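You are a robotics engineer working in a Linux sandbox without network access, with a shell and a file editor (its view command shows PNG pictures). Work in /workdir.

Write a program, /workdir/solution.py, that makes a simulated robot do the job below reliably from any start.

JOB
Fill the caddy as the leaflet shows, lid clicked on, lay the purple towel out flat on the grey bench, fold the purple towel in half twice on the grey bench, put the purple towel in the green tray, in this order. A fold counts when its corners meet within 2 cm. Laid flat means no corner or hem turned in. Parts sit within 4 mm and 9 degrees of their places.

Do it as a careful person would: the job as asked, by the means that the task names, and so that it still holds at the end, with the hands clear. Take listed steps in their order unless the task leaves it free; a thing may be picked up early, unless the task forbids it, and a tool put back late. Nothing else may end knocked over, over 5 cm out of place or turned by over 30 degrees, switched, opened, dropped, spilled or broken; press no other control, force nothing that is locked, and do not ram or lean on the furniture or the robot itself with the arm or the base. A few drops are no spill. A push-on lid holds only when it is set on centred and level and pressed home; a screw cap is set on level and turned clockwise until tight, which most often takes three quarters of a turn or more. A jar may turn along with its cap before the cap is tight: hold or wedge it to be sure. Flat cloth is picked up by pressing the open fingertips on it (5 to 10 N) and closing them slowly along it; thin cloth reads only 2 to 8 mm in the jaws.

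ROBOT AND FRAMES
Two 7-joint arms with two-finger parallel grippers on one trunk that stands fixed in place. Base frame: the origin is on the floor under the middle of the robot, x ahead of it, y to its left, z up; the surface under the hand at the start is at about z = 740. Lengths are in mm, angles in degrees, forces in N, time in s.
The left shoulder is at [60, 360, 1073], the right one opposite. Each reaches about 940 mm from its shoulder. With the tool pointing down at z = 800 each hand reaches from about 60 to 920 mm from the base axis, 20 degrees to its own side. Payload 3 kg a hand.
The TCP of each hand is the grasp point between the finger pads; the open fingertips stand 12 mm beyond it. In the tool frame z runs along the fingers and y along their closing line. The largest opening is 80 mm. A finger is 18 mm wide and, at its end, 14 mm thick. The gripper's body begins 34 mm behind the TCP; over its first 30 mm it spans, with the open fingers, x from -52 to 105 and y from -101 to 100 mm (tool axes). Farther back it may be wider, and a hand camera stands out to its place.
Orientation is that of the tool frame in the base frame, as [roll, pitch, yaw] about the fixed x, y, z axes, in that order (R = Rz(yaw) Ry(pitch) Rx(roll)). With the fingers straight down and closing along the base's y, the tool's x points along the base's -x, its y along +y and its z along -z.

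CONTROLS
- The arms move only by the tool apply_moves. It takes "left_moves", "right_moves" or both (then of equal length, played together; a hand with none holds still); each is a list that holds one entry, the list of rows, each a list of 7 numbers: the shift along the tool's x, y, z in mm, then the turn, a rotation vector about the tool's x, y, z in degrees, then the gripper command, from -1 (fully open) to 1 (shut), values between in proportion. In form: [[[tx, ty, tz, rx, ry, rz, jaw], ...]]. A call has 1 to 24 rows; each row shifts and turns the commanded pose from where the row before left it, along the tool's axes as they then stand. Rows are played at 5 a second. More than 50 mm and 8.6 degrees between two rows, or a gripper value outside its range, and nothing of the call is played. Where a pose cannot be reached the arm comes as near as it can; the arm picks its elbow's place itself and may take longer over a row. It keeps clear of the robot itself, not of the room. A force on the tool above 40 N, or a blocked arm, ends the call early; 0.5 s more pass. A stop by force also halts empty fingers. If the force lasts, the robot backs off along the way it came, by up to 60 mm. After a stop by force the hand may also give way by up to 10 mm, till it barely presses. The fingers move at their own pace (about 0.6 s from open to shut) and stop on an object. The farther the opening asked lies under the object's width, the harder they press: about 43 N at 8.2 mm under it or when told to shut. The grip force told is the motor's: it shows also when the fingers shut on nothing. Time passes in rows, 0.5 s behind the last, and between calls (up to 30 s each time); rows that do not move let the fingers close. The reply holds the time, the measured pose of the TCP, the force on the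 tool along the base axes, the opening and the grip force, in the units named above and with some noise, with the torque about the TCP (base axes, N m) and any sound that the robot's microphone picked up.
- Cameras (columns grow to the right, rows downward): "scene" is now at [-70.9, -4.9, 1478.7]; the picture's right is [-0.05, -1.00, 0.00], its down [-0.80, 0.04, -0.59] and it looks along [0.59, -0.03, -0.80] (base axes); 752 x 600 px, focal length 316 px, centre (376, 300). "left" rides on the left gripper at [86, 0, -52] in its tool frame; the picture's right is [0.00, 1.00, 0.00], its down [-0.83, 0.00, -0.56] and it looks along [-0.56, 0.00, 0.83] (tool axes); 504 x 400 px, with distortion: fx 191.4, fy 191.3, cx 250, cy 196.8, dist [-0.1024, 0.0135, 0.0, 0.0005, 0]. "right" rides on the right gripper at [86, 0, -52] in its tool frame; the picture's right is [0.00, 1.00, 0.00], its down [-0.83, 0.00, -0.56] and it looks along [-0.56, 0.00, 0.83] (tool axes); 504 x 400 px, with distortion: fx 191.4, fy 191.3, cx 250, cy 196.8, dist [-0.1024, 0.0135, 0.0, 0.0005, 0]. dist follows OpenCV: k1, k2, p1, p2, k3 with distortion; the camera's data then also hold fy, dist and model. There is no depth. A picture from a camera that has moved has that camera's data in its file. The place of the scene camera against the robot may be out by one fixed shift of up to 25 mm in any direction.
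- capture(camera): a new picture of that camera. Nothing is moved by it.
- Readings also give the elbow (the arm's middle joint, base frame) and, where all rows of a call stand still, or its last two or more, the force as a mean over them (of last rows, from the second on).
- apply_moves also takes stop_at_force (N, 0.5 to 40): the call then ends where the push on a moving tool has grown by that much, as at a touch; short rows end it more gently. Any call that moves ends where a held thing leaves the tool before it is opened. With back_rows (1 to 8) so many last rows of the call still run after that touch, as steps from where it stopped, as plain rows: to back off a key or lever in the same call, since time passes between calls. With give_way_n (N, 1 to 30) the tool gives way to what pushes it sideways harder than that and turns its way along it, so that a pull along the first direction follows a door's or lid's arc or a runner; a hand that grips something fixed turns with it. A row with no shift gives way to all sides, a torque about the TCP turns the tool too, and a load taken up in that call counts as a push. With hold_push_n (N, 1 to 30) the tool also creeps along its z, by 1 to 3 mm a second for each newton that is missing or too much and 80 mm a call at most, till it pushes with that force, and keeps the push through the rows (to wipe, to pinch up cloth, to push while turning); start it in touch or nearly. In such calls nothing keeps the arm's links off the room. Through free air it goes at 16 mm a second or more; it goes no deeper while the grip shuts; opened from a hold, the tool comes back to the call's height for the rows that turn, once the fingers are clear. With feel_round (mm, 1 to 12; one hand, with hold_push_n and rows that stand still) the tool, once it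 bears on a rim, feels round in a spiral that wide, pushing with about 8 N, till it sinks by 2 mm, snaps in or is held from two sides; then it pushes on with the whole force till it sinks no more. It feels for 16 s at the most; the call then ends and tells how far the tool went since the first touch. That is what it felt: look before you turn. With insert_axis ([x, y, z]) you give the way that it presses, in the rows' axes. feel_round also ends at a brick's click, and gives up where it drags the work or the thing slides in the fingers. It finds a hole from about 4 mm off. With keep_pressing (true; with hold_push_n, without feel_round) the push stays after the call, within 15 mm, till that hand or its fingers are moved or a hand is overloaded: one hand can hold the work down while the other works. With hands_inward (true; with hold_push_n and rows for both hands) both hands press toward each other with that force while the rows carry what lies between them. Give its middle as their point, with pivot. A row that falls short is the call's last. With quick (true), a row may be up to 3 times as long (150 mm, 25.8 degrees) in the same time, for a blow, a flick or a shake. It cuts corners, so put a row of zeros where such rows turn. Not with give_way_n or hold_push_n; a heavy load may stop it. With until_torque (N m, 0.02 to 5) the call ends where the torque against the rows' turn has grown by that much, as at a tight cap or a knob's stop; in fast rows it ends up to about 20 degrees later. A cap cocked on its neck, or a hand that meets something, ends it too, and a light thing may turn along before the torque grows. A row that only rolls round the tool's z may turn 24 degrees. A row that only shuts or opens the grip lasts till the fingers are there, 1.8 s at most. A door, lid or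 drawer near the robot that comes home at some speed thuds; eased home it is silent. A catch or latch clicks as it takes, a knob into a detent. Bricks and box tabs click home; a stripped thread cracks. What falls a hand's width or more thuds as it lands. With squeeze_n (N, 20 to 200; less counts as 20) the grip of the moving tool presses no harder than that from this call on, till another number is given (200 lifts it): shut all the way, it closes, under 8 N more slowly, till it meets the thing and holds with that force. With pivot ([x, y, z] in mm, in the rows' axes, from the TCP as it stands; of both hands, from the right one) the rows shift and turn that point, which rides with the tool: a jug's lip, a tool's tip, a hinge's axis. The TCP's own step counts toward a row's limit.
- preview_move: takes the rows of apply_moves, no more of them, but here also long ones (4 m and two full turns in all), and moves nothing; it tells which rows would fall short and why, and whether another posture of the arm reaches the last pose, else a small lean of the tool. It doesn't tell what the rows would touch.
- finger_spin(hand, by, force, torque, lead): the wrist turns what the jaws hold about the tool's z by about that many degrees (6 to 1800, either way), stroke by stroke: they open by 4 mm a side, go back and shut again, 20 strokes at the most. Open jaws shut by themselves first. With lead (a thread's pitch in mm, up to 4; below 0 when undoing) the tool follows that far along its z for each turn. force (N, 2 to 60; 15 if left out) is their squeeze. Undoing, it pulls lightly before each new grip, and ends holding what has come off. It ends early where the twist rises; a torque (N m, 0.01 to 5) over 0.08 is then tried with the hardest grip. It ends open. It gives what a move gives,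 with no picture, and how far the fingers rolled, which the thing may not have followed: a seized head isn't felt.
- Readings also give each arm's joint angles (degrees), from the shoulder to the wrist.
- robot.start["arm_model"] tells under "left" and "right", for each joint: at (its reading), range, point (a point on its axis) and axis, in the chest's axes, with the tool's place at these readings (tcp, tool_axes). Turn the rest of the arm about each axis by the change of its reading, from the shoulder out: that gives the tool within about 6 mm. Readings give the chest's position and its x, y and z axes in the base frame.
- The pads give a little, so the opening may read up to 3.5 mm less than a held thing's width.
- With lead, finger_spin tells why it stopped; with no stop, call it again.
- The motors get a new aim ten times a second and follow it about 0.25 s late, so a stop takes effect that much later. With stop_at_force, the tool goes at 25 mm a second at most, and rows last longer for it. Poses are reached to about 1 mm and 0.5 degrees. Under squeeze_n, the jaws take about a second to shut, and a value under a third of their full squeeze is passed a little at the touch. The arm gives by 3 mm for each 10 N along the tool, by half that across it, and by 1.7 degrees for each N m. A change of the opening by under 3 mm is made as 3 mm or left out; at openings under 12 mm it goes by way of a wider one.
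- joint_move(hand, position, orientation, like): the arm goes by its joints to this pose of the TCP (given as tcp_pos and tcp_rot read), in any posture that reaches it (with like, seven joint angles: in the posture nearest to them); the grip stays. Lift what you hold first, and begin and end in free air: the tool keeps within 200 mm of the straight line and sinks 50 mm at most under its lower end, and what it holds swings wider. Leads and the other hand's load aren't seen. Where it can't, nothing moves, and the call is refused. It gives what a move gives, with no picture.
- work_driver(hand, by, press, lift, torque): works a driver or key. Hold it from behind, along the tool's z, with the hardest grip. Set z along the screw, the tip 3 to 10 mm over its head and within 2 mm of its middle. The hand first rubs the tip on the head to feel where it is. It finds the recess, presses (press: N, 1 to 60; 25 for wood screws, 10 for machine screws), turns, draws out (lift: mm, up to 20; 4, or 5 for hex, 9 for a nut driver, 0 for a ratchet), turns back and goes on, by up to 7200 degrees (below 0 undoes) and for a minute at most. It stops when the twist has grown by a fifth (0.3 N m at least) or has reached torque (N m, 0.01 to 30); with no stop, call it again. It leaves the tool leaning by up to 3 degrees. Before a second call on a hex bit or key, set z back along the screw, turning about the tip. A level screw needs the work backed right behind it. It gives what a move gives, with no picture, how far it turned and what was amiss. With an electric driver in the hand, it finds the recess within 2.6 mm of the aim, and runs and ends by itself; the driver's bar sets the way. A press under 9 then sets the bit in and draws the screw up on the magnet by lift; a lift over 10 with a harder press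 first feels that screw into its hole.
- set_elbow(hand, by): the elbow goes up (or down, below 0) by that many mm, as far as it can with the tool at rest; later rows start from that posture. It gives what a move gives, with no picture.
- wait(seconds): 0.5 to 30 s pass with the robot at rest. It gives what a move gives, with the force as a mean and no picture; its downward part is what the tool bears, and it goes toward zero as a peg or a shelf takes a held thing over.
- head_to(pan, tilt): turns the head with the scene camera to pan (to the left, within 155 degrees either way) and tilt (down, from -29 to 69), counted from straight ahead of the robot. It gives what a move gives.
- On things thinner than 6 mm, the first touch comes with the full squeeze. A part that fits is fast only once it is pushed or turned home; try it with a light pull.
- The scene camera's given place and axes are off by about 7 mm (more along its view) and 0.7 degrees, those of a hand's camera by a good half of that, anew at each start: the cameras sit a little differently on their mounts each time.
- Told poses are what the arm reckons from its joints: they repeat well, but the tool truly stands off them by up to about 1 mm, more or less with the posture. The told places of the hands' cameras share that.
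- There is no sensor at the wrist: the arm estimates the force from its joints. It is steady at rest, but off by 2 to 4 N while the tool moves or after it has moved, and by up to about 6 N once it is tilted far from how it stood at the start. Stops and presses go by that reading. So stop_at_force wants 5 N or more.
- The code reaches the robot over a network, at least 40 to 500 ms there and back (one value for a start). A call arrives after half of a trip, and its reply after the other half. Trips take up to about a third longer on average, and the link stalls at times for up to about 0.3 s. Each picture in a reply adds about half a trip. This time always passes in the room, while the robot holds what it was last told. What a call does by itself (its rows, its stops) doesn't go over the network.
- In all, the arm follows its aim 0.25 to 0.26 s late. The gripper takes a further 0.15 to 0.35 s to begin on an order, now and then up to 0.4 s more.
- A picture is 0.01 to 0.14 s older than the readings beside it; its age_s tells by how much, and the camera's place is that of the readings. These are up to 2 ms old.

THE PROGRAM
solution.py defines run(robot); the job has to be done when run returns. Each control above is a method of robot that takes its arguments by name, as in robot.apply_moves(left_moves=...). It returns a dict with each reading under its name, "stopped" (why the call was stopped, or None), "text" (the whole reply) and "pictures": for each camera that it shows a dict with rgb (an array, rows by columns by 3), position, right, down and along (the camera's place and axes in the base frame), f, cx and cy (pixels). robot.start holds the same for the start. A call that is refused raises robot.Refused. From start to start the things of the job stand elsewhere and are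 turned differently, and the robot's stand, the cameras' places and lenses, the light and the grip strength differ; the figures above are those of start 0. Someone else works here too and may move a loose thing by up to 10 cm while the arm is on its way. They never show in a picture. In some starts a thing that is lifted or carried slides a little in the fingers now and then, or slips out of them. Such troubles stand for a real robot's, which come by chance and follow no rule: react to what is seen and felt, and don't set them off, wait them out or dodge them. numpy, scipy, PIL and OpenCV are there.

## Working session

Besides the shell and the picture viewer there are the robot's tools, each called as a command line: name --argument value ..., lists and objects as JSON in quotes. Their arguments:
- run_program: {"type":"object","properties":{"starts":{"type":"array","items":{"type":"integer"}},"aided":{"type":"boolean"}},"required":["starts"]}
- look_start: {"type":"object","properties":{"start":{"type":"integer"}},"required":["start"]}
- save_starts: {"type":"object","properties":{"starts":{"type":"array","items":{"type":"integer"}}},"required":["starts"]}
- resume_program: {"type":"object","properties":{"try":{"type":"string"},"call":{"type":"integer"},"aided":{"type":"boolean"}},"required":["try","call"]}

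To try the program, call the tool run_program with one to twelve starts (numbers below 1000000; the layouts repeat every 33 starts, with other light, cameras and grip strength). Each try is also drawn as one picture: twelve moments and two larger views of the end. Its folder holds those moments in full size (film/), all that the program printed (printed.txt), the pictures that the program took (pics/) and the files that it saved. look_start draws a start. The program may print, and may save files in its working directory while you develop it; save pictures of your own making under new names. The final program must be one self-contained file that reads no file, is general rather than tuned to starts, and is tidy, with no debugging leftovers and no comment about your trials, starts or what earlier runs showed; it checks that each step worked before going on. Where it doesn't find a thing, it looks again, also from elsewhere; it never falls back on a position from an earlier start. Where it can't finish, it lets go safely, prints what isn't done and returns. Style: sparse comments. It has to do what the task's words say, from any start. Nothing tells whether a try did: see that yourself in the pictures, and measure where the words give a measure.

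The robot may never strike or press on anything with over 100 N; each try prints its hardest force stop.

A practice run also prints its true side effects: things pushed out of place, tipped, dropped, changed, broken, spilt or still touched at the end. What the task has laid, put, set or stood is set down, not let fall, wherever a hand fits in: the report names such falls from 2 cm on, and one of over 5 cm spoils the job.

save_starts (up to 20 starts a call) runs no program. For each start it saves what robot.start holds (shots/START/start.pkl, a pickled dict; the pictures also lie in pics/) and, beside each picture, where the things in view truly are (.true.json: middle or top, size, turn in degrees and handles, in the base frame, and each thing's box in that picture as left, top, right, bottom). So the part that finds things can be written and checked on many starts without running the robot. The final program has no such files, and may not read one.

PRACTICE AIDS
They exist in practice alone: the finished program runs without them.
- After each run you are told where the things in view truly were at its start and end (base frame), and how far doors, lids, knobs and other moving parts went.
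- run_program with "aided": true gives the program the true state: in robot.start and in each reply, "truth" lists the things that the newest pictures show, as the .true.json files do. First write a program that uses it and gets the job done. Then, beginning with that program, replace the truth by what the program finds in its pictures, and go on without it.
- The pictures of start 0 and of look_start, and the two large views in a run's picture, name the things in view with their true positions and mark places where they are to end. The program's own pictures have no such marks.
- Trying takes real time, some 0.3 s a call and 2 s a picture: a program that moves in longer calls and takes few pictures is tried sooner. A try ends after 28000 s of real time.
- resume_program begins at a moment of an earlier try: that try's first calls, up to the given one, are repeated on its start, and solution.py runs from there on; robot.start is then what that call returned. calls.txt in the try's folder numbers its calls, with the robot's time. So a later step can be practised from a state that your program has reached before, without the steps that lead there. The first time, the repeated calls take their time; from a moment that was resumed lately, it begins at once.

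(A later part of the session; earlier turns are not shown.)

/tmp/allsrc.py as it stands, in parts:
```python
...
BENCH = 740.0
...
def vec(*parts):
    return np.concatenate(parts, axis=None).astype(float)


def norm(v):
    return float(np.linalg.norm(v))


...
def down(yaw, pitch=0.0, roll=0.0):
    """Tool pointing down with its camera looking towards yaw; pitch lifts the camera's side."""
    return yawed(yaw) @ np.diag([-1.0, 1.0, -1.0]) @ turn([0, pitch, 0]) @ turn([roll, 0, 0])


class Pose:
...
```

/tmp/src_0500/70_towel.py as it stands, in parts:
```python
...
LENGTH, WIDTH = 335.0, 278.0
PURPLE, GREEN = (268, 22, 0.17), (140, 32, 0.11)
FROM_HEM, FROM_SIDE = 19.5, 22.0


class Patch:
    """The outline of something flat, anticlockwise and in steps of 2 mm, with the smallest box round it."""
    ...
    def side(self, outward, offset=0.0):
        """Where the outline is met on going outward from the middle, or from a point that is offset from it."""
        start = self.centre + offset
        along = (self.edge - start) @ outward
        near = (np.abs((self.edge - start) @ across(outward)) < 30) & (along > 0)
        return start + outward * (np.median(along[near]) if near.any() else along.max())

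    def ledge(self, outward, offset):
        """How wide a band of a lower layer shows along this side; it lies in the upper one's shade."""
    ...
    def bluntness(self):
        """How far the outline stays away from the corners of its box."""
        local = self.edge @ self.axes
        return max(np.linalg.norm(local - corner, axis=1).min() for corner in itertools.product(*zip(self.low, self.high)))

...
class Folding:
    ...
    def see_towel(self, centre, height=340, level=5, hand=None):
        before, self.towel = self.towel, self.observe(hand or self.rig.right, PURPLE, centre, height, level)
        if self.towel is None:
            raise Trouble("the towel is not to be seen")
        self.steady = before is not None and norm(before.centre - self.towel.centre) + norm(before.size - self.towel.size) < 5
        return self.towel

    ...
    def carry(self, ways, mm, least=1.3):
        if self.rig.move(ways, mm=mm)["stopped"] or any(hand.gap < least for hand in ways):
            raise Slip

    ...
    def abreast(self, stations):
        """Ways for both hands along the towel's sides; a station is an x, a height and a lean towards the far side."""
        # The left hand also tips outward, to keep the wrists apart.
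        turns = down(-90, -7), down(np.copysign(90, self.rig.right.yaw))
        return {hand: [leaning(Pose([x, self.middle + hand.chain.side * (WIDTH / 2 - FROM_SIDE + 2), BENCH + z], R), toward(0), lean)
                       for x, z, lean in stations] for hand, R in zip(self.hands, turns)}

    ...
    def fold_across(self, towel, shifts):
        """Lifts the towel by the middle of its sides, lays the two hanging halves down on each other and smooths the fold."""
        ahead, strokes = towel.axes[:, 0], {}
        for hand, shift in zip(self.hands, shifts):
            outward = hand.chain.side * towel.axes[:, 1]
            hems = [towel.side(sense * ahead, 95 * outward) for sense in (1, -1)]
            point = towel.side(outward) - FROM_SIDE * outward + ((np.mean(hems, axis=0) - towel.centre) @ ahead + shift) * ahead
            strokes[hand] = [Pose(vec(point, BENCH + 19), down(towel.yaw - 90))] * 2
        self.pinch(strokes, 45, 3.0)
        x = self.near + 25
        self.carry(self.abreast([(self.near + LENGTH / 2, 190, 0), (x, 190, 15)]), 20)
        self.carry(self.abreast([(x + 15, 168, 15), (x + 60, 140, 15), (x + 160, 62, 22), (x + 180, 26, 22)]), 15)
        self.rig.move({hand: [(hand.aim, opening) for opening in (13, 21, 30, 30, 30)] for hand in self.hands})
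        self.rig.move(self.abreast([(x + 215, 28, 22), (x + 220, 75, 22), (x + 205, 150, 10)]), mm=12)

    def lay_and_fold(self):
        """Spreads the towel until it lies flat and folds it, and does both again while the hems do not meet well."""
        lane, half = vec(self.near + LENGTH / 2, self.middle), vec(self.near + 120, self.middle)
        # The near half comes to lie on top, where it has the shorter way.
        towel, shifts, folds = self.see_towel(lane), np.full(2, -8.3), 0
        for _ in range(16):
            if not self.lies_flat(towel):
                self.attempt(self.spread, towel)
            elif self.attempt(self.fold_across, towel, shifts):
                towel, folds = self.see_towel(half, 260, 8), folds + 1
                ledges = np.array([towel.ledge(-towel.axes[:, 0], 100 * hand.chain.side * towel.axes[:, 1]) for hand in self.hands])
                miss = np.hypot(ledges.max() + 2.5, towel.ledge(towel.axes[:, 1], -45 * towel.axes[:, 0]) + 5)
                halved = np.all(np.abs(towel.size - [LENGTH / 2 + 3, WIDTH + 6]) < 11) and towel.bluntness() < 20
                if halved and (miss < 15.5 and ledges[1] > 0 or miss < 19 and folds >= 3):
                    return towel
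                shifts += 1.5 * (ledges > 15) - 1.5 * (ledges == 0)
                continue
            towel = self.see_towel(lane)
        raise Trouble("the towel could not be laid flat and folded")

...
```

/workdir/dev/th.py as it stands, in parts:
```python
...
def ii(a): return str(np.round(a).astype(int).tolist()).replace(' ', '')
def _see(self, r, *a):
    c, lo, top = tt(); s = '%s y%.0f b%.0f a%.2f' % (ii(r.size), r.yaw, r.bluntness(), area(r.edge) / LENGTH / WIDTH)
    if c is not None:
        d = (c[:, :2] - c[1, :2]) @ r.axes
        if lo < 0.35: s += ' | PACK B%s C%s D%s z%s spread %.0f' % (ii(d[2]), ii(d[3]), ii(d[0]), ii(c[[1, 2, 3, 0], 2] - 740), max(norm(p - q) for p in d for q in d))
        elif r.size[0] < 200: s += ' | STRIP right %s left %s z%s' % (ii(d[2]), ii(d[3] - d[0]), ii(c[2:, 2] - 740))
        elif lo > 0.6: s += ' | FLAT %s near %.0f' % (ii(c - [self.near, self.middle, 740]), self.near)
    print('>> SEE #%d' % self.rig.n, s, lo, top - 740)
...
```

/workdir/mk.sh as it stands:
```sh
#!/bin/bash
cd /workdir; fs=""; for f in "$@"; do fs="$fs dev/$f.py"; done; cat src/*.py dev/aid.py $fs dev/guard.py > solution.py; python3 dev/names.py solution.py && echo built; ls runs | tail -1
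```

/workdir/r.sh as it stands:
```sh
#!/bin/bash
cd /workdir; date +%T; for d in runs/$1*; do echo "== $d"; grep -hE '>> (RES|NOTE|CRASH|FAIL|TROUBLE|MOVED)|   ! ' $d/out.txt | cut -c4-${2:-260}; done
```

```bash
cd /workdir; cat src/50_parts.py; sed -n 1,260p src/60_filling.py
```

```text
# ---------------------------------------------------------------- the caddy and its parts

CADDY_HEIGHT = 28.0
ANY_WAY = tuple(range(0, 360, 15))
STANDING, LOOSE, IN_SOCKET = (6, 6, 0.3, 0.2, 0.2, 6), (6, 6, 5, 6, 6, 6), (1.5, 1.5, 0.3, 3, 3, 2)


class Part(Thing):
    """Once a part is in place its frame lies like the caddy's, but for one of its turns.

    grip is the height that the fingertips go down to; a grasp is a yaw, a shift along the part and a width."""

    def __init__(self, name, pieces, pocket, depth, grip, grasps, turns=ANY_WAY, period=None, socket=None):
        super().__init__(name, pieces)
        self.depth, self.grip, self.grasps, self.turns, self.period, self.socket = depth, grip, grasps, turns, period, socket
        self.seat = vec(pocket, CADDY_HEIGHT - depth)
        self.pin = socket is not None

    def upright(self):
        return [yawed(angle) for angle in range(0, self.period or 1, 10)]

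    def toppled(self):
        droop = 5.5 if self.name == "brush" else 0
        step = 4 if self.height > 100 else 12
        return [yawed(angle) @ turn([0, 90 - droop, 0]) for angle in range(0, 360, step)]


def all_round(width):
    return [(yaw, 0, width) for yaw in ANY_WAY]


def make_caddy():
    def pocket(x, y, *half):
        return Piece((cuboid(*half, CADDY_HEIGHT) if half[1:] else ring(half[0], CADDY_HEIGHT)) + [x, y, 0])

    return Thing("caddy", [Piece(cuboid(50, 105, 0, CADDY_HEIGHT), "wood"), pocket(-20, 72, 22), pocket(-20, 12, 13.5, 13.5), pocket(-20, -60, 13, 36),
                           pocket(28, 78, 3, 10.5), pocket(28, 30, 4), pocket(28, -16, 5.5), pocket(28, -72, 13)])


def make_parts():
    """In the leaflet's order."""
    jar = [Piece(lathe((1, 19.5), (3, 20), (27, 20)), "white"), Piece(lathe((27, 18.6), (34.5, 18.6)), "white"), Piece(ring(16.2, 35), "cream")]
    lid = [Piece(lathe((0, 21), (11, 21), (12.3, 20.3)), "leaf"), Piece(ring(16, 12.5), "white")]
    bottle = [Piece(cuboid(12.5, 12.5, 1, 35.5), "amber"), Piece(lathe((40, 8), (66, 7.5)), "white")]
    stick = [Piece(lathe((0, 1.2), (8, 2.5), (105, 2.5), (110, 1)), "wood")]
    file = [Piece(np.vstack([cuboid(2, 9, 0, 106), cuboid(1.5, 5.5, 110.5)]), "red")]
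    brush = [Piece(lathe((1, 10.8), (42, 11)), "maroon"), Piece(lathe((42, 11), (63, 17), (73, 15.4)), "pink")]
    pen = [Piece(lathe((0, 2.8), (35, 4), (85, 3.9)), "blue"), Piece(lathe((85, 3.3), (100, 1.3))), Piece(lathe((100, 0.7), (111, 0.7)))]
    block_grasps = [(yaw, shift, 24) for yaw in (90, 270) for shift in (0, -18, 18)] + [(0, 0, 70), (180, 0, 70)]
    return [
        Part("jar", jar, (-20, 72), 12, 15, all_round(40)),
        Part("lid", lid, (-20, 72), -17, 2, all_round(42)),
        Part("block", [Piece(cuboid(11.8, 34.8, 0.3, 24), "mint")], (-20, -60), 12, 15.5, block_grasps, (0, 180), 180),
        Part("bottle", bottle, (-20, 12), 12, 46, all_round(15), (0,), 90),
        Part("stick", stick, (28, 30), 24, 72, all_round(5), socket=0),
        Part("file", file, (28, 78), 24, 72, [(0, 0, 18), (180, 0, 18)], (0, 180), 180, socket=38),
        Part("brush", brush, (28, -72), 12, 54, all_round(33)),
        Part("pen", pen, (28, -16), 24, 70, all_round(8), socket=-39),
    ]


class Grasp:
    def __init__(self, part, yaw, shift, width, pitch, higher):
        sag = TIP * abs(np.cos(np.radians(pitch))) + 9 * abs(np.sin(np.radians(pitch)))
        self.tool = Pose([0, shift, part.grip + higher + sag], down(yaw, pitch))
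        self.width, self.opening = width, min(80.0, width + 11)
        self.cost = 0.15 * abs(pitch) + 0.1 * abs(shift) + 0.2 * higher + 18 * (width > 60)
        self.shut = 0.76 * width if part.name == "block" else 0.0

    def holds(self, hand):
        if self.shut:
            return hand.grip > 2.5
        return max(2.0, self.width - 5) < hand.gap < self.width + 2


FOUND, EASY = 0.38, 60
AS_HELD, SLID = (0.03,) * 6, (3, 0.3, 4, 0.3, 4, 2)
BY_EDGES, BY_SHAFT = (0.7, 0.3, 0.05, 0.3, 0.7, 0.3), (0.05, 0.4, 0.05, 0.5, 0.05, 0.05)


class Filling:
    """Puts the parts into the caddy with the right hand."""

    def __init__(self, rig, room):
        self.hand, self.room = rig.right, room
        self.caddy, self.holder = make_caddy(), Thing("holder", [Piece(cuboid(15, 54, 0, 22), "white")])
        self.parts = {part.name: part for part in make_parts()}
        self.inside, self.views, self.closest, self.lost_at, self.cleared = {}, [], [], {}, set()
        self.label_known = self.clicked = False

    def look(self, point, turns=()):
        """A picture from this point, by one of the given turns of the tool or else by one that is easy to reach."""
        bearing = heading(point[:2] - self.hand.chain.shoulder[:2])
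        turns = [*turns, *(down(bearing + yaw, pitch) for yaw in (0, 45, -45, 90) for pitch in (20, 35, 5))]
        self.views.append(self.room.look_from(self.hand, [eye_at(point, R) for R in turns]))
        return self.views[-1]

    # -------- the work place

    def survey(self):
        room = self.room
        room.things["unseen"] = [Prism(cuboid(300, 800, 870) + [550, 0, 0])]
        room.floors["board"] = Prism(cuboid(300, 300, BENCH + 8) + [500, -350, 0])
        self.find_caddy([vec(380, y, 1060) for y in (-310, -200, -400, -50)])
        board = self.caddy.pose * Pose([-105, 0, 0])
        room.wall = board.p[1] - 290
        room.floors["board"] = Prism(board(cuboid(165, 120, 0)))
        behind = Pose(vec(self.caddy.pose.p[:2], 0))
        room.things["behind"] = [Prism(behind(cuboid(150, 600, 810) + [235, 300, 0]))]
        room.things["behind"] += [Prism(behind(cuboid(100, 400, top) + [x + 100, 380, 0])) for x, top in ((110, 880), (135, 950), (160, 1010))]
        self.look(board([-100, 20, 270]), [down(0, 15)])
        self.place_parts(board, self.views[-2:])
        room.forget("unseen")
        self.calibrate()
        self.place_parts(self.caddy.pose * Pose([-105, 0, 0]), self.views[-6:-4])

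    def find_caddy(self, stations):
        for station in stations:
            view = self.look(station, [down(0, 10)])
            self.room.floors.pop("caddy", None)
            pose, score = self.caddy.search([view], self.room, [yawed(angle) for angle in range(-90, 90, 6)], (9, 9, 0.3, 0.2, 0.2, 6))
            if score > 0.5:
                return self.set_caddy(pose)
        raise Trouble("the caddy is not to be seen")

    def refind_caddy(self):
        self.find_caddy([self.flat_caddy()([-130, y, 280]) for y in (0, 100)])
        self.track_caddy(self.room.look_from(self.hand, [self.flat_caddy() * Pose([0, 0, 150], down(0, 20))]))

    def set_caddy(self, pose):
        self.caddy.pose = pose
        self.room.floors["caddy"] = Prism(pose(self.caddy.points))
        self.room.seen["caddy"] = [(self.caddy.pieces[0], pose)]
        for name, local in self.inside.items():
            self.room.note(self.parts[name], pose * local)

    def flat_caddy(self):
        return Pose(vec(self.caddy.pose.p[:2], self.room.floors["board"].top), yawed(heading(self.caddy.pose.R[:, 0])))

    def track_caddy(self, view, screens=()):
        screens = [*self.room.screens("caddy"), *screens]
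        pose, score = fit(self.caddy.pieces, self.flat_caddy(), [view], (3, 3, 0.5, 0.2, 0.2, 2), screens, reaches=(5, 2.5, 1.2, 1))
        if score > 0.6:
            self.set_caddy(pose)
        return score > 0.6

    def calibrate(self):
        """Works out how the camera sits on the hand from four views of the caddy."""
        for _ in range(2):
            stations = [Pose([x, y, 142], down(yaw, pitch)) for x, y, yaw, pitch in ((0, -20, -70, 0), (32, 0, 0, 0), (0, 20, 80, 0), (0, 0, 0, 20))]
            views = [self.room.look_from(self.hand, [self.flat_caddy() * pose, self.flat_caddy() * stations[3]]) for pose in stations]
            self.views += views
            for pieces, reaches in ((self.caddy.pieces[:1], (9, 6, 4)), (self.caddy.pieces, (2.5, 1.5, 1))):
                self.caddy.pose, score = fit(pieces, self.flat_caddy(), views, (9, 9, 0.2, 0.1, 0.1, 3), self.room.screens("caddy"), None, reaches, True)
            if score > 0.8:
                return self.set_caddy(self.caddy.pose)
            self.hand.mount = np.zeros(6)
            self.find_caddy([self.caddy.pose([-150, y, 300]) for y in (0, 100)])
        raise Trouble("the caddy cannot be measured")

    def place_parts(self, board, views):
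        """A first idea of where the holder and all the parts stand."""
        room, pins = self.room, [part for part in self.parts.values() if part.pin]
        room.note(self.holder, board * Pose([-136, -60, 0]))
        for _ in range(2):
            for part in pins:
                room.note(part, self.holder.pose * Pose([0, part.socket, 2]))
            room.note(self.holder, fit(self.holder.pieces, self.holder.pose, views, (2, 2, 0.1, 0.1, 0.1, 0.5), room.screens("holder"), reaches=(3, 1.5))[0])
        self.review(views, 1.0)

    def review(self, views, doubt=0.35):
        """Seeks out the loose parts that these views do not show where they were."""
        room = self.room
        for part in (self.parts[name] for name in ("block", "brush", "bottle", "lid", "jar") if name not in self.inside):
            old = fit(part.pieces, part.pose, views, STANDING, room.screens(part.name))[1] if part.name in room.seen else 0
            if old < doubt:
                pose, score = part.search(views, room, part.upright(), STANDING)
                if score > (0.3 if doubt == 1 else max(0.45, old + 0.25)):
                    self.label_known &= part.name != "bottle"
                    room.note(part, pose)

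    def overlook(self):
        view = self.look(self.flat_caddy()([-190, 10, 260]), [down(0, 20)])
        if not self.track_caddy(view):
            self.refind_caddy()
        self.review([view])

    # -------- finding a part

    def measure(self, part, views):
        """The pose that suits these views, near where the part is thought to be, and how well it does."""
        screens, pose = self.room.screens(part.name), part.pose
        if part.pin and pose.tilt < 30:
            return fit(part.pieces, pose, views, IN_SOCKET, screens, Pose(pose([0, 0, 22])), (9, 5, 2.5, 1.2, 1))
        anchor = Pose(pose(part.middle))
        seeds = [pose * Pose([0, 0, 0], yawed(angle)) for angle in ((0, -20, 20) if part.period == 90 and pose.tilt < 30 else (0,))]
        if pose.tilt > 60 and part.pin:
            seeds.append(pose * Pose([0, 0, part.height], turn([180, 0, 0])))
        firm = max((fit(part.pieces, seed, views, STANDING, screens, anchor) for seed in seeds), key=lambda one: one[1])
        loose = fit(part.pieces, firm[0], views, LOOSE, screens, anchor, (9, 6, 3, 1.5, 1))
        return loose if loose[1] > firm[1] + (0.14 if len(views) == 1 else 0.06) else firm

    def close_look(self, part):
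        """Measures a part from above, and from the side too where that is needed."""
        pose, views = part.pose, []
        in_caddy, top = self.room.floors["caddy"].aside(pose.p[None])[0] < 0, pose(part.points)[:, 2].max()
        if part.pin and pose.tilt < 30:
            stations = [(vec(pose.p[:2] + [-65 if in_caddy else 65, y], pose.p[2] + 195), down(0, 10 if in_caddy else 36)) for y in (35, -35)]
        else:
            middle = pose(part.middle)[:2]
            stations = [(vec(middle, top + 105), down(self.hand.yaw, 12)), (vec(middle + [-70 if middle[0] > 400 else 60, 25], top + 100), down(0, 15))]
        for point, R in stations:
            views.append(self.look(point, [R]))
            if in_caddy:
                self.track_caddy(views[-1])
            pose, score = self.measure(part, views)
            if score < 0.15 or score > 0.5 and not in_caddy and pose.tilt < (8 if part.pin else 1):
                break
        if score > FOUND:
            self.closest = views
            self.room.note(part, pose)
        return score > FOUND

    def candidates(self, part, views):
        """Poses in which a part may have come to rest, the likeliest first."""
        room, found = self.room, []
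        seats = [self.caddy.pose * Pose(part.seat)] * (part.name != "lid" or "jar" in self.inside)
        for seat in seats + ([self.holder.pose * Pose([0, part.socket, 2])] if part.pin else []):
            part.pose = seat
            found.append(self.measure(part, views))
        if not part.pin:
            found.append(part.search(views, room, part.upright(), STANDING))
        found = [(pose, score + 0.08) for pose, score in found]
        if part.name not in ("block", "lid"):
            found.append(part.search(views, room, part.toppled(), LOOSE))
        return [pose for pose, score in sorted(found, key=lambda one: -one[1]) if score > 0.33]

    def find(self, part):
        """Looks closely at a part, and all round for it if it is not where it was."""
        room = self.room
        if part.name in room.seen and self.close_look(part):
            return
        self.inside.pop(part.name, None)
        room.forget(part.name)
        self.label_known &= part.name != "bottle"
        stations = [self.flat_caddy()([x, y, 270]) for x, y in ((-170, -40), (-110, 80), (-10, 0), (-200, 120), (-110, 270), (-130, -110))]
        if part.name in self.lost_at:
            place = self.lost_at.pop(part.name)
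            stations = [vec(place + step, BENCH + 230) for step in ([-45, 45], [25, -15])] + stations
        room.things["unseen"] = [Prism(cuboid(300, 800, BENCH + 36 + part.height) + [550, 0, 0])]
        try:
            before = self.look(stations[0], [down(0, 20)])
            for station in stations[1:]:
                views = [before, self.look(station, [down(0, 20)])]
                before = views[1]
                for pose in self.candidates(part, views):
                    room.note(part, pose)
                    if self.close_look(part):
                        return
                    room.forget(part.name)
        finally:
            room.forget("unseen")
        raise Trouble(f"the {part.name} is not to be seen")

    def find_label(self, bottle):
        """Turns the bottle's frame so that the face with the label is the one at -x."""
        label, glass = (np.c_[np.full(21, -12.5), lattice((-7.5, 7.5), heights, step=2.5)] for heights in ((22.5, 27.5), (12, 17)))
        screens, plain = self.room.screens(), set()
        views = [view for view in self.views[-12:] if norm(view.camera().p - bottle.pose.p) < 220]
        for corner in (45, 225, 135, 315, 0, 180, None):
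            for view in views:
                pose, score = fit(bottle.pieces, bottle.pose, [view], (1, 1, 0.1, 0.1, 0.1, 1), self.room.screens("bottle"), reaches=(2,))
                for angle in range(0, 360, 90):
                    points = (pose * Pose([0, 0, 0], yawed(angle)))(np.vstack([label, glass]))
                    pixels = view.pixels(points)
                    upper, lower = np.median(view.sample(view.sat, pixels.reshape(2, -1, 2)), axis=1)
                    if score > 0.33 and lower > 0.5 and area(pixels[hull_order(pixels[:21])]) > 25 and view.shows(points, screens).all():
                        plain |= {angle} if upper > 0.85 * lower else set(range(0, 360, 90)) - {angle} if upper < 0.6 * lower else set()
            if len(plain) == 3:
                self.room.note(bottle, bottle.pose * Pose([0, 0, 0], yawed(540 - sum(plain))))
                self.label_known = True
                return
            if corner is not None:
                plain = plain if len(plain) < 4 else set()
                away = heading(bottle.pose.R[:, 0]) + corner
                views = [self.look(bottle.pose([0, 0, 140]) + vec(105 * toward(away), 0), [down(away + 180, pitch) for pitch in (-10, 10)])]
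        raise Trouble("the bottle's label is not to be seen")

    def targets(self, part):
        """The poses in which a part is rightly in the caddy, in the caddy's frame."""
        seat = part.seat if part.name != "lid" else self.inside["jar"].p + [0, 0, 29]
        return [Pose(seat, yawed(angle)) for angle in part.turns]

    def in_place(self, part):
        local = self.caddy.pose.inv() * part.pose
        point = [0, 0, part.depth] if part.pin else part.middle
        miss = local(point) - self.targets(part)[0](point)
        askew = abs(wrap(heading(local.R[:, 0]), 360 / len(part.turns))) if part.period else 0
        proven = {"lid": self.clicked, "bottle": self.label_known, "stick": local.tilt < 4.5}.get(part.name, True)
        return proven and norm(miss[:2]) < 3.5 and abs(miss[2]) < 3 and max(local.tilt, askew) < 7

    # -------- moving a part

    def strain(self, pose, grasp, but):
        clear = self.room.clearance(pose(gripper_points(grasp.opening)), but)
        facing = wrap(heading(np.cross(pose.R[:, 1], UP)) - 45) + 45
        return np.inf if clear < 1.5 else 15 - min(clear, 15) + 30 * (clear < 3) + 0.02 * abs(facing)

    def awkwardness(self, pose):
        twist = self.room.posture_for(self.hand, [pose.shifted(60 * UP), pose])[1]
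        return 0 if twist < TAME else 4 + twist / 9

    def grasps(self, part):
        lying = part.pose.tilt > 45
        pitches = (45, 60, 75, 90, -45) if lying else (0, 12, 22, 32, 42, 52, -15, -30)
        for pitch, (yaw, shift, width), higher in itertools.product(pitches, part.grasps, (0, 10, 20) if part.pin and not lying else (0,)):
            grasp = Grasp(part, yaw, shift, width, pitch, higher)
            if lying:
                pick = part.pose * grasp.tool
                if abs(pick.R[2, 1]) > 0.12 or pick.R[2, 2] > -0.6:
                    continue
                fingers = pick(gripper_points(grasp.opening))
                grasp.tool = part.pose.inv() * pick.shifted(UP * max(0, (self.room.level(fingers) + 1.2 - fingers[:, 2]).max()))
            yield grasp

    def plan(self, part, goals):
        """The easiest grasp with which the part can be picked up and brought to one of the goals: its cost, itself, and that goal."""
        but, best, tries = [part.name, "jar" if part.name == "lid" else ""], (np.inf, None, None), 0
        picks = [(grasp.cost + self.strain(part.pose * grasp.tool, grasp, [part.name]), grasp) for grasp in self.grasps(part)]
        for cost, grasp in sorted(picks, key=lambda one: one[0]):
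            if cost >= best[0] - 2 or tries > 12:
                break
            pick = part.pose * grasp.tool
```

```bash
cd /workdir; sed -n 260,500p src/60_filling.py
```

```text
            pick = part.pose * grasp.tool
            cost += self.awkwardness(pick)
            if cost < best[0]:
                tries += best[1] is not None
                costs = [cost + self.strain(goal * grasp.tool, grasp, but) + 0.02 * norm(pick.offset_to(goal * grasp.tool)[3:]) for goal in goals]
                for i in np.argsort(costs)[:4]:
                    if costs[i] < best[0]:
                        best = min(best, (costs[i] + self.awkwardness(goals[i] * grasp.tool), grasp, goals[i]), key=lambda plan: plan[0])
        return best

    def free_places(self, part, shunned=()):
        if part.pin:
            return [self.holder.pose * Pose([0, part.socket, 2], yawed(angle)) for angle in part.turns]
        board = self.room.floors["board"]
        places = lattice(*zip(board.hull.min(0), board.hull.max(0)), step=12)
        prisms = self.room.obstacles([part.name]) + [self.room.floors["caddy"]]
        spaces = [prism.aside(places) for prism in prisms] + [np.linalg.norm(places - other.pose.p[:2], axis=1) - 170 for other in shunned]
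        space = np.min(spaces + [-1.6 * board.aside(places)], axis=0)
        return [Pose(vec(places[space.argmax()], board.top), yawed(angle)) for angle in ANY_WAY]

    def still_there(self, part, view):
        pose, score = self.measure(part, [*self.closest, view])
        there = score > 0.3 and self.measure(part, [view])[1] > 0.2 and norm(pose(part.middle) - part.pose(part.middle)) < 4
        if there and (part.pin or part.pose.tilt > 1):
            self.room.note(part, pose)
        return there

    def pick_up(self, part, grasp):
        """Returns the part's pose in the tool's frame, or None if it was not caught."""
        hand, room = self.hand, self.room
        pick = part.pose * grasp.tool
        rise = (part.pose(part.points)[:, 2].max() + 12 - pick(gripper_points(0))[:, 2].min()) * UP
        hand.jaws(grasp.opening)
        room.travel(hand, pick.shifted(rise), [pick], 12, [part.name])
        if not self.still_there(part, hand.look()):
            return None
        pick = part.pose * grasp.tool
        hand.settle(pick.shifted(rise))
        if hand.move(pick, stop_at_force=8)["stopped"] and hand.pose.p[2] > pick.p[2] + 3:
            hand.move(pick.shifted(rise))
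            return None
        hand.settle(pick)
        held = grasp.tool.inv().shifted(hand.pose.inv()(pick.p) * [1, 0, 1])
        hand.jaws(grasp.shut, grasp.shut)
        if not grasp.holds(hand):
            self.let_go(part, grasp)
            return None
        self.inside.pop(part.name, None)
        room.forget(part.name)
        hand.load = held(part.points)
        hand.move(pick.shifted((45 if part.pin else 22) * UP), mm=16)
        return held

    def in_hand(self, part, grasp, held, view, spread):
        """The part's pose in the fingers, which squash it a little. One view tells little along its rays, so a slide has to show clearly."""
        tool, squash = view.tool, [1, min(1.0, (self.hand.gap + 1) / grasp.width), 1]
        pieces = [Piece(held.inv()(held(piece.points) * squash), piece.colour) for piece in part.pieces]
        firm, slid = (fit(pieces, tool * held, [view], one, self.room.screens(), tool, (7, 4, 2.5, 1.2, 1)) for one in (spread, SLID))
        pose, score = slid if slid[1] > firm[1] + 0.14 else firm
        return tool.inv() * pose if score > 0.3 else held

    def let_go(self, part, grasp):
        hand = self.hand
        hand.load = np.empty((0, 3))
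        hand.move((hand.pose.shifted(0.3 * UP), hand.opening), *[(hand.pose.shifted(0.3 * UP), grasp.opening)] * 3)
        hand.move(hand.aim.shifted((part.height - part.grip + 20) * UP), mm=20)

    def carry(self, part, grasp, put, height):
        """Brings the held part that high over where it is to go, and tells whether it got there."""
        for _ in range(3):
            if not grasp.holds(self.hand):
                raise Slip
            try:
                reply = self.room.travel(self.hand, put.shifted(height * UP), [put], 12, ["jar"] * (part.name == "lid"), 30)
            except Trouble:
                break
            if reply and not reply["stopped"] and grasp.holds(self.hand):
                return True
        return False

    def lower_in(self, put, depth, slack, tries):
        """Lowers the held part into a hole. Where it meets the rim, it tries next where the hole most likely is."""
        hand, sideways = self.hand, unit(put.R[:2, 1])
        axes, steps = np.array([across(sideways), sideways]), lattice((-8, 8), (-4, 4), step=0.4)
        odds = (1 + ((steps / [2.5, 0.9]) ** 2).sum(1)) ** -2
        for _ in range(tries):
            step = steps[odds.argmax()]
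            trial = put.shifted(vec(step @ axes, 0))
            hand.move(trial.shifted((depth + 4) * UP))
            hand.settle(trial.shifted((depth + 4) * UP), 0.5)
            hand.move(*[trial.shifted(height * UP) for height in vec(depth + np.arange(2.5, -4, -1.2), -1)], mm=3, stop_at_force=6)
            miss = hand.pose.p - put.p
            if miss[2] < slack:
                return True
            odds *= 1 - 0.97 * np.exp(-np.linalg.norm((steps - axes @ miss[:2]) / [1.1, 1.3], axis=1) ** 3)
            odds[np.linalg.norm(steps - step, axis=1) < 0.5] *= 0.3
            hand.move(hand.aim.at_height(put.p[2] + depth + 4), mm=8)
        return False

    def set_down(self, part, grasp, held, goals):
        """Puts the held part at the first of these places that takes it."""
        for goal in goals:
            put, socket = goal * held.inv(), part.pin and goal.tilt < 30
            if self.carry(part, grasp, put, 28 if socket else 12) and (not socket or self.lower_in(put, 20, 8, 20)):
                if not socket:
                    self.hand.move(put.shifted(-4 * UP), mm=4, stop_at_force=6)
                self.room.note(part, goal)
                return self.let_go(part, grasp)

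    def put_in(self, part, grasp, held, target):
        """Returns whether the part has gone in and is let go."""
        hand, room, lid = self.hand, self.room, part.name == "lid"
        depth = 9 if lid else part.depth
        if part.pin:
            held = self.in_hand(part, grasp, held, hand.look(), BY_EDGES if part.period else BY_SHAFT)
        for tries in (7, 14, 28):
            if not self.carry(part, grasp, self.caddy.pose * target * held.inv(), depth + (20 if part.pin else 6)):
                return False
            view = hand.look()
            if not self.track_caddy(view, [(piece, view.tool * held) for piece in part.pieces if piece.solid]):
                self.refind_caddy()
                continue
            held = self.in_hand(part, grasp, held, view, AS_HELD)
            put = self.caddy.pose * target * held.inv()
            if self.lower_in(put, depth, 2 if part.name == "block" else 0.4 * depth, 1 if lid else tries) or lid:
                break
        else:
            return False
        if lid:
            self.press_lid()
        if not grasp.holds(hand):
            raise Slip
        if part.name == "stick":
            self.lean(hand.pose * held)
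        self.inside[part.name] = target
        room.note(part, self.caddy.pose * target)
        self.let_go(part, grasp)
        return True

    def press_lid(self):
        hand = self.hand
        way = (hand.aim.R.T @ -UP).tolist()
        self.clicked = "snap" in hand.move(*[hand.aim] * 12, hold_push_n=28, insert_axis=way)["text"]
        if not self.clicked:
            hand.move(hand.pose.shifted(UP))
            self.clicked = "snap" in hand.move(*[hand.aim] * 4, hold_push_n=28, feel_round=4, insert_axis=way)["text"]

    def lean(self, stick):
        """Rests the stick lightly against the side of its wide hole, so that it cannot fall over to the far side."""
        hand = self.hand
        sideways = hand.pose.R[:, 1]
        rim = Pose(stick([0, 0, 24]))
        leant = rim * Pose(2.3 * sideways, turn(1.3 * np.cross(UP, sideways))) * rim.inv() * hand.pose
        hand.move(hand.pose.shifted(2.5 * UP), leant.shifted(2.5 * UP), leant, leant)

    def transfer(self, part, grasp, goal, for_good):
        origin = part.pose
        try:
            held = self.pick_up(part, grasp)
            if held is not None and not (for_good and self.put_in(part, grasp, held, self.caddy.pose.inv() * goal)):
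                places = sorted(self.free_places(part), key=lambda place: self.strain(place * held.inv(), grasp, [part.name]))
                self.set_down(part, grasp, held, [origin if for_good else goal, *places[:3], origin])
        except Slip:
            self.lost_at[part.name] = self.hand.pose.p[:2]
        finally:
            if len(self.hand.load):
                if grasp.holds(self.hand):
                    self.hand.move(self.hand.aim.at_height(BENCH + 10), mm=5, stop_at_force=6)
                self.let_go(part, grasp)

    def make_room(self, part):
        """Takes the nearest loose thing away from a part that is hemmed in. A pin can only go into the caddy."""
        distances = {other: norm(other.pose.p - part.pose.p) for other in self.parts.values()
                     if other is not part and other.name in self.room.seen and other.name not in self.inside and other not in self.cleared}
        other = min(distances, key=distances.get, default=None)
        if other is None or distances[other] > 170:
            return False
        self.cleared.add(other)
        if other.pin:
            self.install(other)
        else:
            self.find(other)
            cost, grasp, goal = self.plan(other, self.free_places(other, [part]))
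            if cost < EASY:
                self.transfer(other, grasp, goal, False)
        return True

    def install(self, part):
        """Takes the part to its pocket if that can be done in one go, else first to a place where it is easier to grasp."""
        if part.name == "lid" and "jar" not in self.inside:
            raise Trouble("the jar is not in the caddy")
        self.overlook()
        detour = 12
        for tries_left in range(8, -1, -1):
            self.find(part)
            if part.name == "bottle" and part.pose.tilt < 30 and not self.label_known:
                self.find_label(part)
            if self.in_place(part):
                self.inside[part.name] = self.caddy.pose.inv() * part.pose
                return
            direct = aside = np.inf, None, None
            if part.name != "bottle" or self.label_known:
                direct = self.plan(part, [self.caddy.pose * target for target in self.targets(part)])
            if direct[0] > 40:
                aside = self.plan(part, self.free_places(part))
            for_good = direct[0] <= aside[0] + detour
            cost, grasp, goal = direct if for_good else aside
            if tries_left and not (cost > EASY and self.make_room(part)):
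                if grasp is None:
                    raise Trouble(f"there is no room to grasp the {part.name}")
                self.transfer(part, grasp, goal, for_good)
                detour += 0 if for_good else 80
        raise Trouble(f"the {part.name} does not sit in its place")

    def disturbed(self):
        """The parts that no longer show where they were put."""
        views = [self.look(self.caddy.pose([x, y, 215]), [down(0, 15)]) for x, y in ((-75, -35), (-75, 35))]
        self.track_caddy(views[-1])
        placed = [self.parts[name] for name in self.inside if name != "jar" or "lid" not in self.inside]
        return [part for part in placed if fit(part.pieces, part.pose, views, IN_SOCKET, self.room.screens(part.name), reaches=(2, 1))[1] < 0.3]

    def run(self):
        self.survey()
        waiting, troubles = list(self.parts.values()), {}
        for _ in range(3):
            for part in waiting[:]:
                try:
                    self.install(part)
                    waiting.remove(part)
                except Trouble as trouble:
                    troubles[part.name] = str(trouble)
            waiting += [part for part in self.disturbed() if part not in waiting]
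            if not waiting:
                return
        raise Trouble(", ".join(troubles.get(part.name, f"the {part.name} may be out of place") for part in waiting))
```

```bash
cd /workdir; ./r.sh 053; python3 sum.py 053 | cut -c1-220; ls runs | tail -30 | tr '\n' ' '
```

```text
05:49:15
== runs/053_start34
RES {phi:12,path:steep} hang R[-6,-15] L[-1,-14] z[23,46,43,23] Ax0 held R[2,-12] L[0,-15] Ax-2 END R[3,-13] L[-1,-15] top 24 [166,291]
RES {phi:24,path:mid} hang R[4,-29] L[-16,-32] z[27,57,46,26] Ax-25 held R[16,-28] L[9,-29] Ax18 END R[16,-28] L[9,-29] top 21 [171,302]
FAIL spread shake_out pinch Slip() [2.7, 30.2]
FAIL spread shake_out Slip() [2.7, 30.2]
FAIL spread Slip() [2.7, 30.2]
FAIL spread shake_out pinch Slip() [2.7, 45.2]
FAIL spread shake_out Slip() [2.7, 45.2]
FAIL spread Slip() [2.7, 45.2]
CRASH File "solution.py", line 1834, in run | towel = flat(T) | File "solution.py", line 1812, in flat | raise Trouble('no flat') | <run_path>.Trouble: no flat
== runs/053_start43
RES {phi:20,path:base} hang R[-9,-28] L[-22,-27] z[24,55,47,27] Ax-6 held R[22,-24] L[9,-27] Ax29 END R[23,-24] L[8,-27] top 22 [174,299]
FAIL spread shake_out pinch Slip() [2.5, 29.7]
FAIL spread shake_out Slip() [2.5, 29.7]
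FAIL spread Slip() [2.5, 29.7]
! stopped in row 3 (right hand): the held thing left the tool
FAIL spread shake_out pinch Slip() [45.1, 0.0]
FAIL spread shake_out Slip() [45.1, 0.0]
FAIL spread Slip() [45.1, 0.0]
CRASH File "solution.py", line 1834, in run | towel = flat(T) | File "solution.py", line 1812, in flat | raise Trouble('no flat') | <run_path>.Trouble: no flat
== 053_start34 
   #38 [338,279] y4 b7 a0.99 | FLAT 1.0 7.0
   #58 [166,291] y-2 b16 a0.49 | STRIP right [3,-13] left [0,-15] z[4,9] 0.51 24.0
   #61 [167,293] y-1 b14 a0.50 | STRIP right [3,-13] left [-1,-15] z[4,9] 0.51 24.0
   #78 [338,279] y2 b9 a0.99 | FLAT 1.0 8.0
   #98 [171,302] y1 b17 a0.51 | STRIP right [15,-28] left [8,-29] z[3,9] 0.54 21.0
   #101 [171,305] y2 b18 a0.52 | STRIP right [15,-28] left [8,-29] z[3,9] 0.54 21.0
   #111 FAIL spread shake_out pinch Slip() [2.7, 30.2]
   #111 FAIL spread shake_out Slip() [2.7, 30.2]
   #111 FAIL spread Slip() [2.7, 30.2]
   #118 [172,301] y2 b17 a0.52 | STRIP right [14,-26] left [0,-27] z[3,15] 0.54 17.0
   #125 FAIL spread shake_out pinch Slip() [2.7, 45.2]
   #125 FAIL spread shake_out Slip() [2.7, 45.2]
   #125 FAIL spread Slip() [2.7, 45.2]
   #132 [170,297] y3 b16 a0.52 | STRIP right [15,-24] left [-2,-24] z[3,16] 0.53 17.0
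   #159 [318,283] y2 b11 a0.94 | FLAT 0.95 13.0
   #176 [320,283] y2 b12 a0.94 | FLAT 0.95 11.0
   #193 [320,282] y2 b8 a0.94 | FLAT 0.95 12.0
   #192 CRASH File "solution.py", line 1834, in run | towel = flat(T) | File "solution.py", line 1812, in flat | raise Trouble('no flat') | <run_path>.Trouble: no flat
   gaps ['[4.2, 4.2]', '[4.2, 4.2]', '[4.0, 4.2]', '[4.4, 4.4]', '[7.8, 7.0]', '[3.8, 4.4]', '[4.2, 4.2]', '[4.2, 4.2]'] 
== 053_start43 
   #38 [338,279] y1 b9 a0.99 | FLAT 0.99 8.0
   #58 [174,299] y1 b24 a0.52 | STRIP right [22,-25] left [7,-27] z[3,9] 0.54 22.0
   #61 [174,302] y2 b24 a0.53 | STRIP right [22,-25] left [7,-27] z[3,9] 0.54 22.0
   #69 FAIL spread shake_out pinch Slip() [2.5, 29.7]
   #69 FAIL spread shake_out Slip() [2.5, 29.7]
   #69 FAIL spread Slip() [2.5, 29.7]
   #78 [173,300] y2 b24 a0.52 | STRIP right [23,-25] left [5,-25] z[3,15] 0.53 19.0
   #115 spread shake_out pinch apply  ! stopped in row 3 (right hand): the held thing left the tool
   #115 FAIL spread shake_out pinch Slip() [45.1, 0.0]
   #115 FAIL spread shake_out Slip() [45.1, 0.0]
   #115 FAIL spread Slip() [45.1, 0.0]
   #138 CRASH File "solution.py", line 1834, in run | towel = flat(T) | File "solution.py", line 1812, in flat | raise Trouble('no flat') | <run_path>.Trouble: no flat
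   gaps ['[4.2, 4.2]', '[4.5, 4.2]', '[3.1]', '[3.9]', '[5.0]'] 
044_start24 044_start31 044_start32 044_start9 045_start13 045_start15 045_start5 046_start34 046_start43 046_start50 046_start52 046_start53 046_start55 047_start67 047_start76 048_start100 048_start109 049_start133 049_start142 049_start149 050_start22 050_start24 050_start5 051_start34 051_start43 051_start50 052_start34 052_start43 053_start34 053_start43 
```

```bash
cd /workdir; python3 - <<'E'
s=open('src/70_towel.py').read()
s=s.replace('''            strokes[hand] = [Pose(vec(point, BENCH + 19), down(towel.yaw - 90))] * 2
''','''            strokes[hand] = [Pose(vec(point, BENCH + 19), down(towel.yaw - 90 - SKEW))] * 2
''')
s=s.replace('''        self.carry(self.abreast([(x + 15, 168, 15), (x + 60, 140, 15), (x + 160, 62, 22), (x + 180, 26, 22)]), 15)
''','''        self.carry(self.abreast([(x + 2, 165, 15), (x + 8, 145, 15), (x + 30, 120, 15), (x + 80, 76, 18), (x + 138, 26, 22)]), 15)
''')
s=s.replace('''[(x + 215, 28, 22), (x + 220, 75, 22), (x + 205, 150, 10)]''','''[(x + 173, 28, 22), (x + 178, 75, 22), (x + 163, 150, 10)]''')
s=s.replace('''FROM_HEM, FROM_SIDE = 19.5, 22.0
''','''FROM_HEM, FROM_SIDE = 19.5, 22.0
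# The inner layer of the second fold has the shorter way; pinching askew in the first fold shifts it to make up for that.
SKEW = 11.0
''')
s=s.replace('np.full(2, -8.3)','np.full(2, -9.5)')
a=s.index('                ledges = np.array(['); b=s.index('                continue\n            towel = self.see_towel(lane)')
s=s[:a]+'''                halved = np.all(np.abs(towel.size - [LENGTH / 2, WIDTH + 11]) < [7, 8]) and towel.bluntness() < 22
                if halved:
                    return towel
'''+s[b:]
open('src/70_towel.py','w').write(s)
t=open('dev/th.py').read()
t=t.replace('''ii(c[2:, 2] - 740))
''','''ii(c[2:, 2] - 740)) + ' w%s ledges%s side%s' % (ii([norm(r.side(r.axes[:, 0], k * r.axes[:, 1]) - r.side(-r.axes[:, 0], k * r.axes[:, 1])) for k in (-95, 95)]), ii([r.ledge(-r.axes[:, 0], k * r.axes[:, 1]) for k in (-100, 100)]), ii([r.ledge(r.axes[:, 1], k * r.axes[:, 0]) for k in (-45, 0)]))
''')
open('dev/th.py','w').write(t)
E
./mk.sh vars hooks th f2
```

```text
built
053_start43
```

run_program --starts '[5,22,24]' --aided true

```text
start 5: the program ran to its end; ended at 1094 s after 612 calls; force stops 2, the hardest at 43 N; side effects: none; picture: runs/054_start5/film.png
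truly, at the start (base frame, mm): hand cream jar middle [453.0, -173.0, 765.0], turned -90.0 degrees; nail oil bottle middle [475.0, -234.0, 781.0], turned 158.0 degrees; sanding block middle [436.0, -507.0, 752.0], turned 179.0 degrees; nail file middle [316.0, -275.0, 805.0], turned -90.0 degrees; cuticle stick middle [317.0, -312.0, 805.0], turned -90.0 degrees; dotting pen middle [318.0, -352.0, 806.0], turned -90.0 degrees; dusting brush middle [442.0, -357.0, 787.0], turned 81.0 degrees; cream jar lid middle [383.0, -178.0, 754.0], turned -103.0 degrees; purple towel middle [444.0, 48.0, 754.0], its own corners [[460.0, 60.0, 743.0], [557.0, -28.0, 746.0], [390.0, -109.0, 743.0], [325.0, 146.0, 743.0]], 48% lying open; grey bench top [648.0, 52.0, 740.0], turned -90.0 degrees; green tray top [420.0, 343.0, 744.0], turned -85.0 degrees; caddy leaflet middle [792.0, 103.0, 873.0], turned -97.0 degrees; wooden caddy middle [558.0, -253.0, 762.0], turned -90.0 degrees; green tray middle [420.0, 343.0, 749.0], turned -85.0 degrees; caddy work board middle [453.0, -253.0, 755.0], turned -90.0 degrees
truly, at the end (base frame, mm): hand cream jar middle [538.0, -178.0, 781.0], turned -61.0 degrees; nail oil bottle middle [536.0, -238.0, 797.0], turned -91.0 degrees; sanding block middle [535.0, -309.0, 776.0], turned -91.0 degrees; nail file middle [586.0, -173.0, 807.0], turned -91.0 degrees; cuticle stick middle [581.0, -222.0, 807.0], turned -17.0 degrees; dotting pen middle [584.0, -266.0, 808.0], turned 178.0 degrees; dusting brush middle [583.0, -323.0, 803.0], turned 92.0 degrees; cream jar lid middle [538.0, -178.0, 799.0], turned -103.0 degrees; purple towel middle [360.0, 42.0, 752.0], its own corners [[269.0, -106.0, 753.0], [375.0, -73.0, 743.0], [296.0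, 207.0, 747.0], [385.0, 81.0, 772.0]], 42% lying open; grey bench top [648.0, 52.0, 740.0], turned -90.0 degrees; green tray top [420.0, 343.0, 744.0], turned -85.0 degrees; green tray middle [420.0, 343.0, 749.0], turned -85.0 degrees; caddy work board middle [451.0, -248.0, 755.0], turned -91.0 degrees; wooden caddy middle [556.0, -250.0, 762.0], turned -91.0 degrees; pink t-shirt middle [762.0, 486.0, 775.0], its own corners (two of the hem, then the upper outer ends) [[786.0, 426.0, 741.0], [739.0, 476.0, 741.0], [772.0, 593.0, 741.0], [800.0, 510.0, 741.0]], the middle of its top edge [783.0, 502.0, 817.0], 17% lying open

start 22: the program ran to its end; ended at 634 s after 383 calls; force stops 0; side effects: none; picture: runs/054_start22/film.png
truly, at the start (base frame, mm): hand cream jar middle [472.0, -256.0, 765.0], turned 8.0 degrees; nail oil bottle middle [388.0, -365.0, 781.0], turned 92.0 degrees; sanding block middle [264.0, -420.0, 752.0], turned 88.0 degrees; nail file middle [316.0, -375.0, 805.0], turned -90.0 degrees; cuticle stick middle [317.0, -412.0, 805.0], turned -90.0 degrees; dotting pen middle [318.0, -452.0, 806.0], turned -90.0 degrees; dusting brush middle [444.0, -387.0, 787.0], turned -36.0 degrees; cream jar lid middle [388.0, -313.0, 754.0], turned -90.0 degrees; purple towel middle [444.0, -52.0, 754.0], its own corners [[460.0, -40.0, 743.0], [557.0, -128.0, 746.0], [390.0, -209.0, 743.0], [326.0, 46.0, 743.0]], 48% lying open; grey bench top [648.0, -48.0, 740.0], turned -90.0 degrees; green tray top [416.0, 258.0, 744.0], turned -88.0 degrees; caddy work board middle [453.0, -353.0, 755.0], turned -90.0 degrees; wooden caddy middle [558.0, -353.0, 762.0], turned -90.0 degrees; caddy leaflet middle [747.0, 23.0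, 873.0], turned -74.0 degrees; green tray middle [416.0, 258.0, 749.0], turned -88.0 degrees
truly, at the end (base frame, mm): hand cream jar middle [539.0, -282.0, 781.0], turned 22.0 degrees; nail oil bottle middle [539.0, -342.0, 797.0], turned -90.0 degrees; sanding block middle [539.0, -413.0, 776.0], turned 89.0 degrees; nail file middle [588.0, -276.0, 807.0], turned -90.0 degrees; cuticle stick middle [588.0, -320.0, 807.0], turned -162.0 degrees; dotting pen middle [586.0, -369.0, 808.0], turned -135.0 degrees; dusting brush middle [587.0, -425.0, 803.0], turned -5.0 degrees; cream jar lid middle [539.0, -282.0, 799.0], turned -147.0 degrees; purple towel middle [417.0, 258.0, 756.0], its own corners [[347.0, 189.0, 766.0], [345.0, 195.0, 747.0], [347.0, 179.0, 752.0], [349.0, 178.0, 761.0]], 26% lying open; grey bench top [648.0, -48.0, 740.0], turned -90.0 degrees; green tray top [416.0, 258.0, 744.0], turned -88.0 degrees; caddy work board middle [453.0, -353.0, 755.0], turned -90.0 degrees; wooden caddy middle [559.0, -353.0, 762.0], turned -90.0 degrees; green tray middle [416.0, 258.0, 749.0], turned -88.0 degrees; pink t-shirt middle [762.0, 386.0, 775.0], its own corners (two of the hem, then the upper outer ends) [[786.0, 326.0, 741.0], [739.0, 376.0, 741.0], [772.0, 493.0, 741.0], [800.0, 410.0, 741.0]], the middle of its top edge [783.0, 402.0, 817.0], 17% lying open

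start 24: the program ran to its end; ended at 559 s after 404 calls; force stops 0; side effects: none; picture: runs/054_start24/film.png
truly, at the start (base frame, mm): hand cream jar middle [453.0, -173.0, 765.0], turned -90.0 degrees; nail oil bottle middle [429.0, -259.0, 781.0], turned 20.0 degrees; sanding block middle [328.0, -479.0, 752.0], turned 10.0 degrees; nail file middle [316.0, -275.0, 805.0], turned -90.0 degrees; cuticle stick middle [317.0, -312.0, 805.0], turned -90.0 degrees; dotting pen middle [318.0, -352.0, 806.0], turned -90.0 degrees; dusting brush middle [406.0, -314.0, 787.0], turned 42.0 degrees; cream jar lid middle [335.0, -165.0, 754.0], turned 11.0 degrees; purple towel middle [444.0, 48.0, 754.0], its own corners [[460.0, 60.0, 743.0], [557.0, -28.0, 746.0], [390.0, -109.0, 743.0], [325.0, 146.0, 743.0]], 48% lying open; grey bench top [648.0, 52.0, 740.0], turned -90.0 degrees; green tray top [428.0, 390.0, 744.0], turned -92.0 degrees; wooden caddy middle [558.0, -253.0, 762.0], turned -90.0 degrees; caddy work board middle [453.0, -253.0, 755.0], turned -90.0 degrees; caddy leaflet middle [773.0, 101.0, 873.0], turned -87.0 degrees; green tray middle [428.0, 390.0, 749.0], turned -92.0 degrees
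truly, at the end (base frame, mm): hand cream jar middle [538.0, -180.0, 781.0], turned -108.0 degrees; nail oil bottle middle [538.0, -240.0, 797.0], turned -90.0 degrees; sanding block middle [537.0, -312.0, 776.0], turned -90.0 degrees; nail file middle [588.0, -176.0, 807.0], turned -91.0 degrees; cuticle stick middle [585.0, -221.0, 807.0], turned -180.0 degrees; dotting pen middle [589.0, -267.0, 808.0], turned 177.0 degrees; dusting brush middle [585.0, -325.0, 803.0], turned 85.0 degrees; cream jar lid middle [538.0, -180.0, 799.0], turned 38.0 degrees; purple towel middle [427.0, 391.0, 761.0], its own corners [[353.0, 341.0, 781.0], [342.0, 344.0, 760.0], [348.0, 324.0, 764.0], [333.0, 335.0, 779.0]], 27% lying open; grey bench top [648.0, 52.0, 740.0], turned -90.0 degrees; green tray top [425.0, 444.0, 744.0], turned -89.0 degrees; caddy work board middle [453.0, -253.0, 755.0], turned -90.0 degrees; green tray middle [425.0, 444.0, 749.0], turned -89.0 degrees; wooden caddy middle [558.0, -253.0, 762.0], turned -90.0 degrees; pink t-shirt middle [762.0, 486.0, 775.0], its own corners (two of the hem, then the upper outer ends) [[786.0, 426.0, 741.0], [739.0, 476.0, 741.0], [772.0, 593.0, 741.0], [800.0, 510.0, 741.0]], the middle of its top edge [783.0, 502.0, 817.0], 17% lying open
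```

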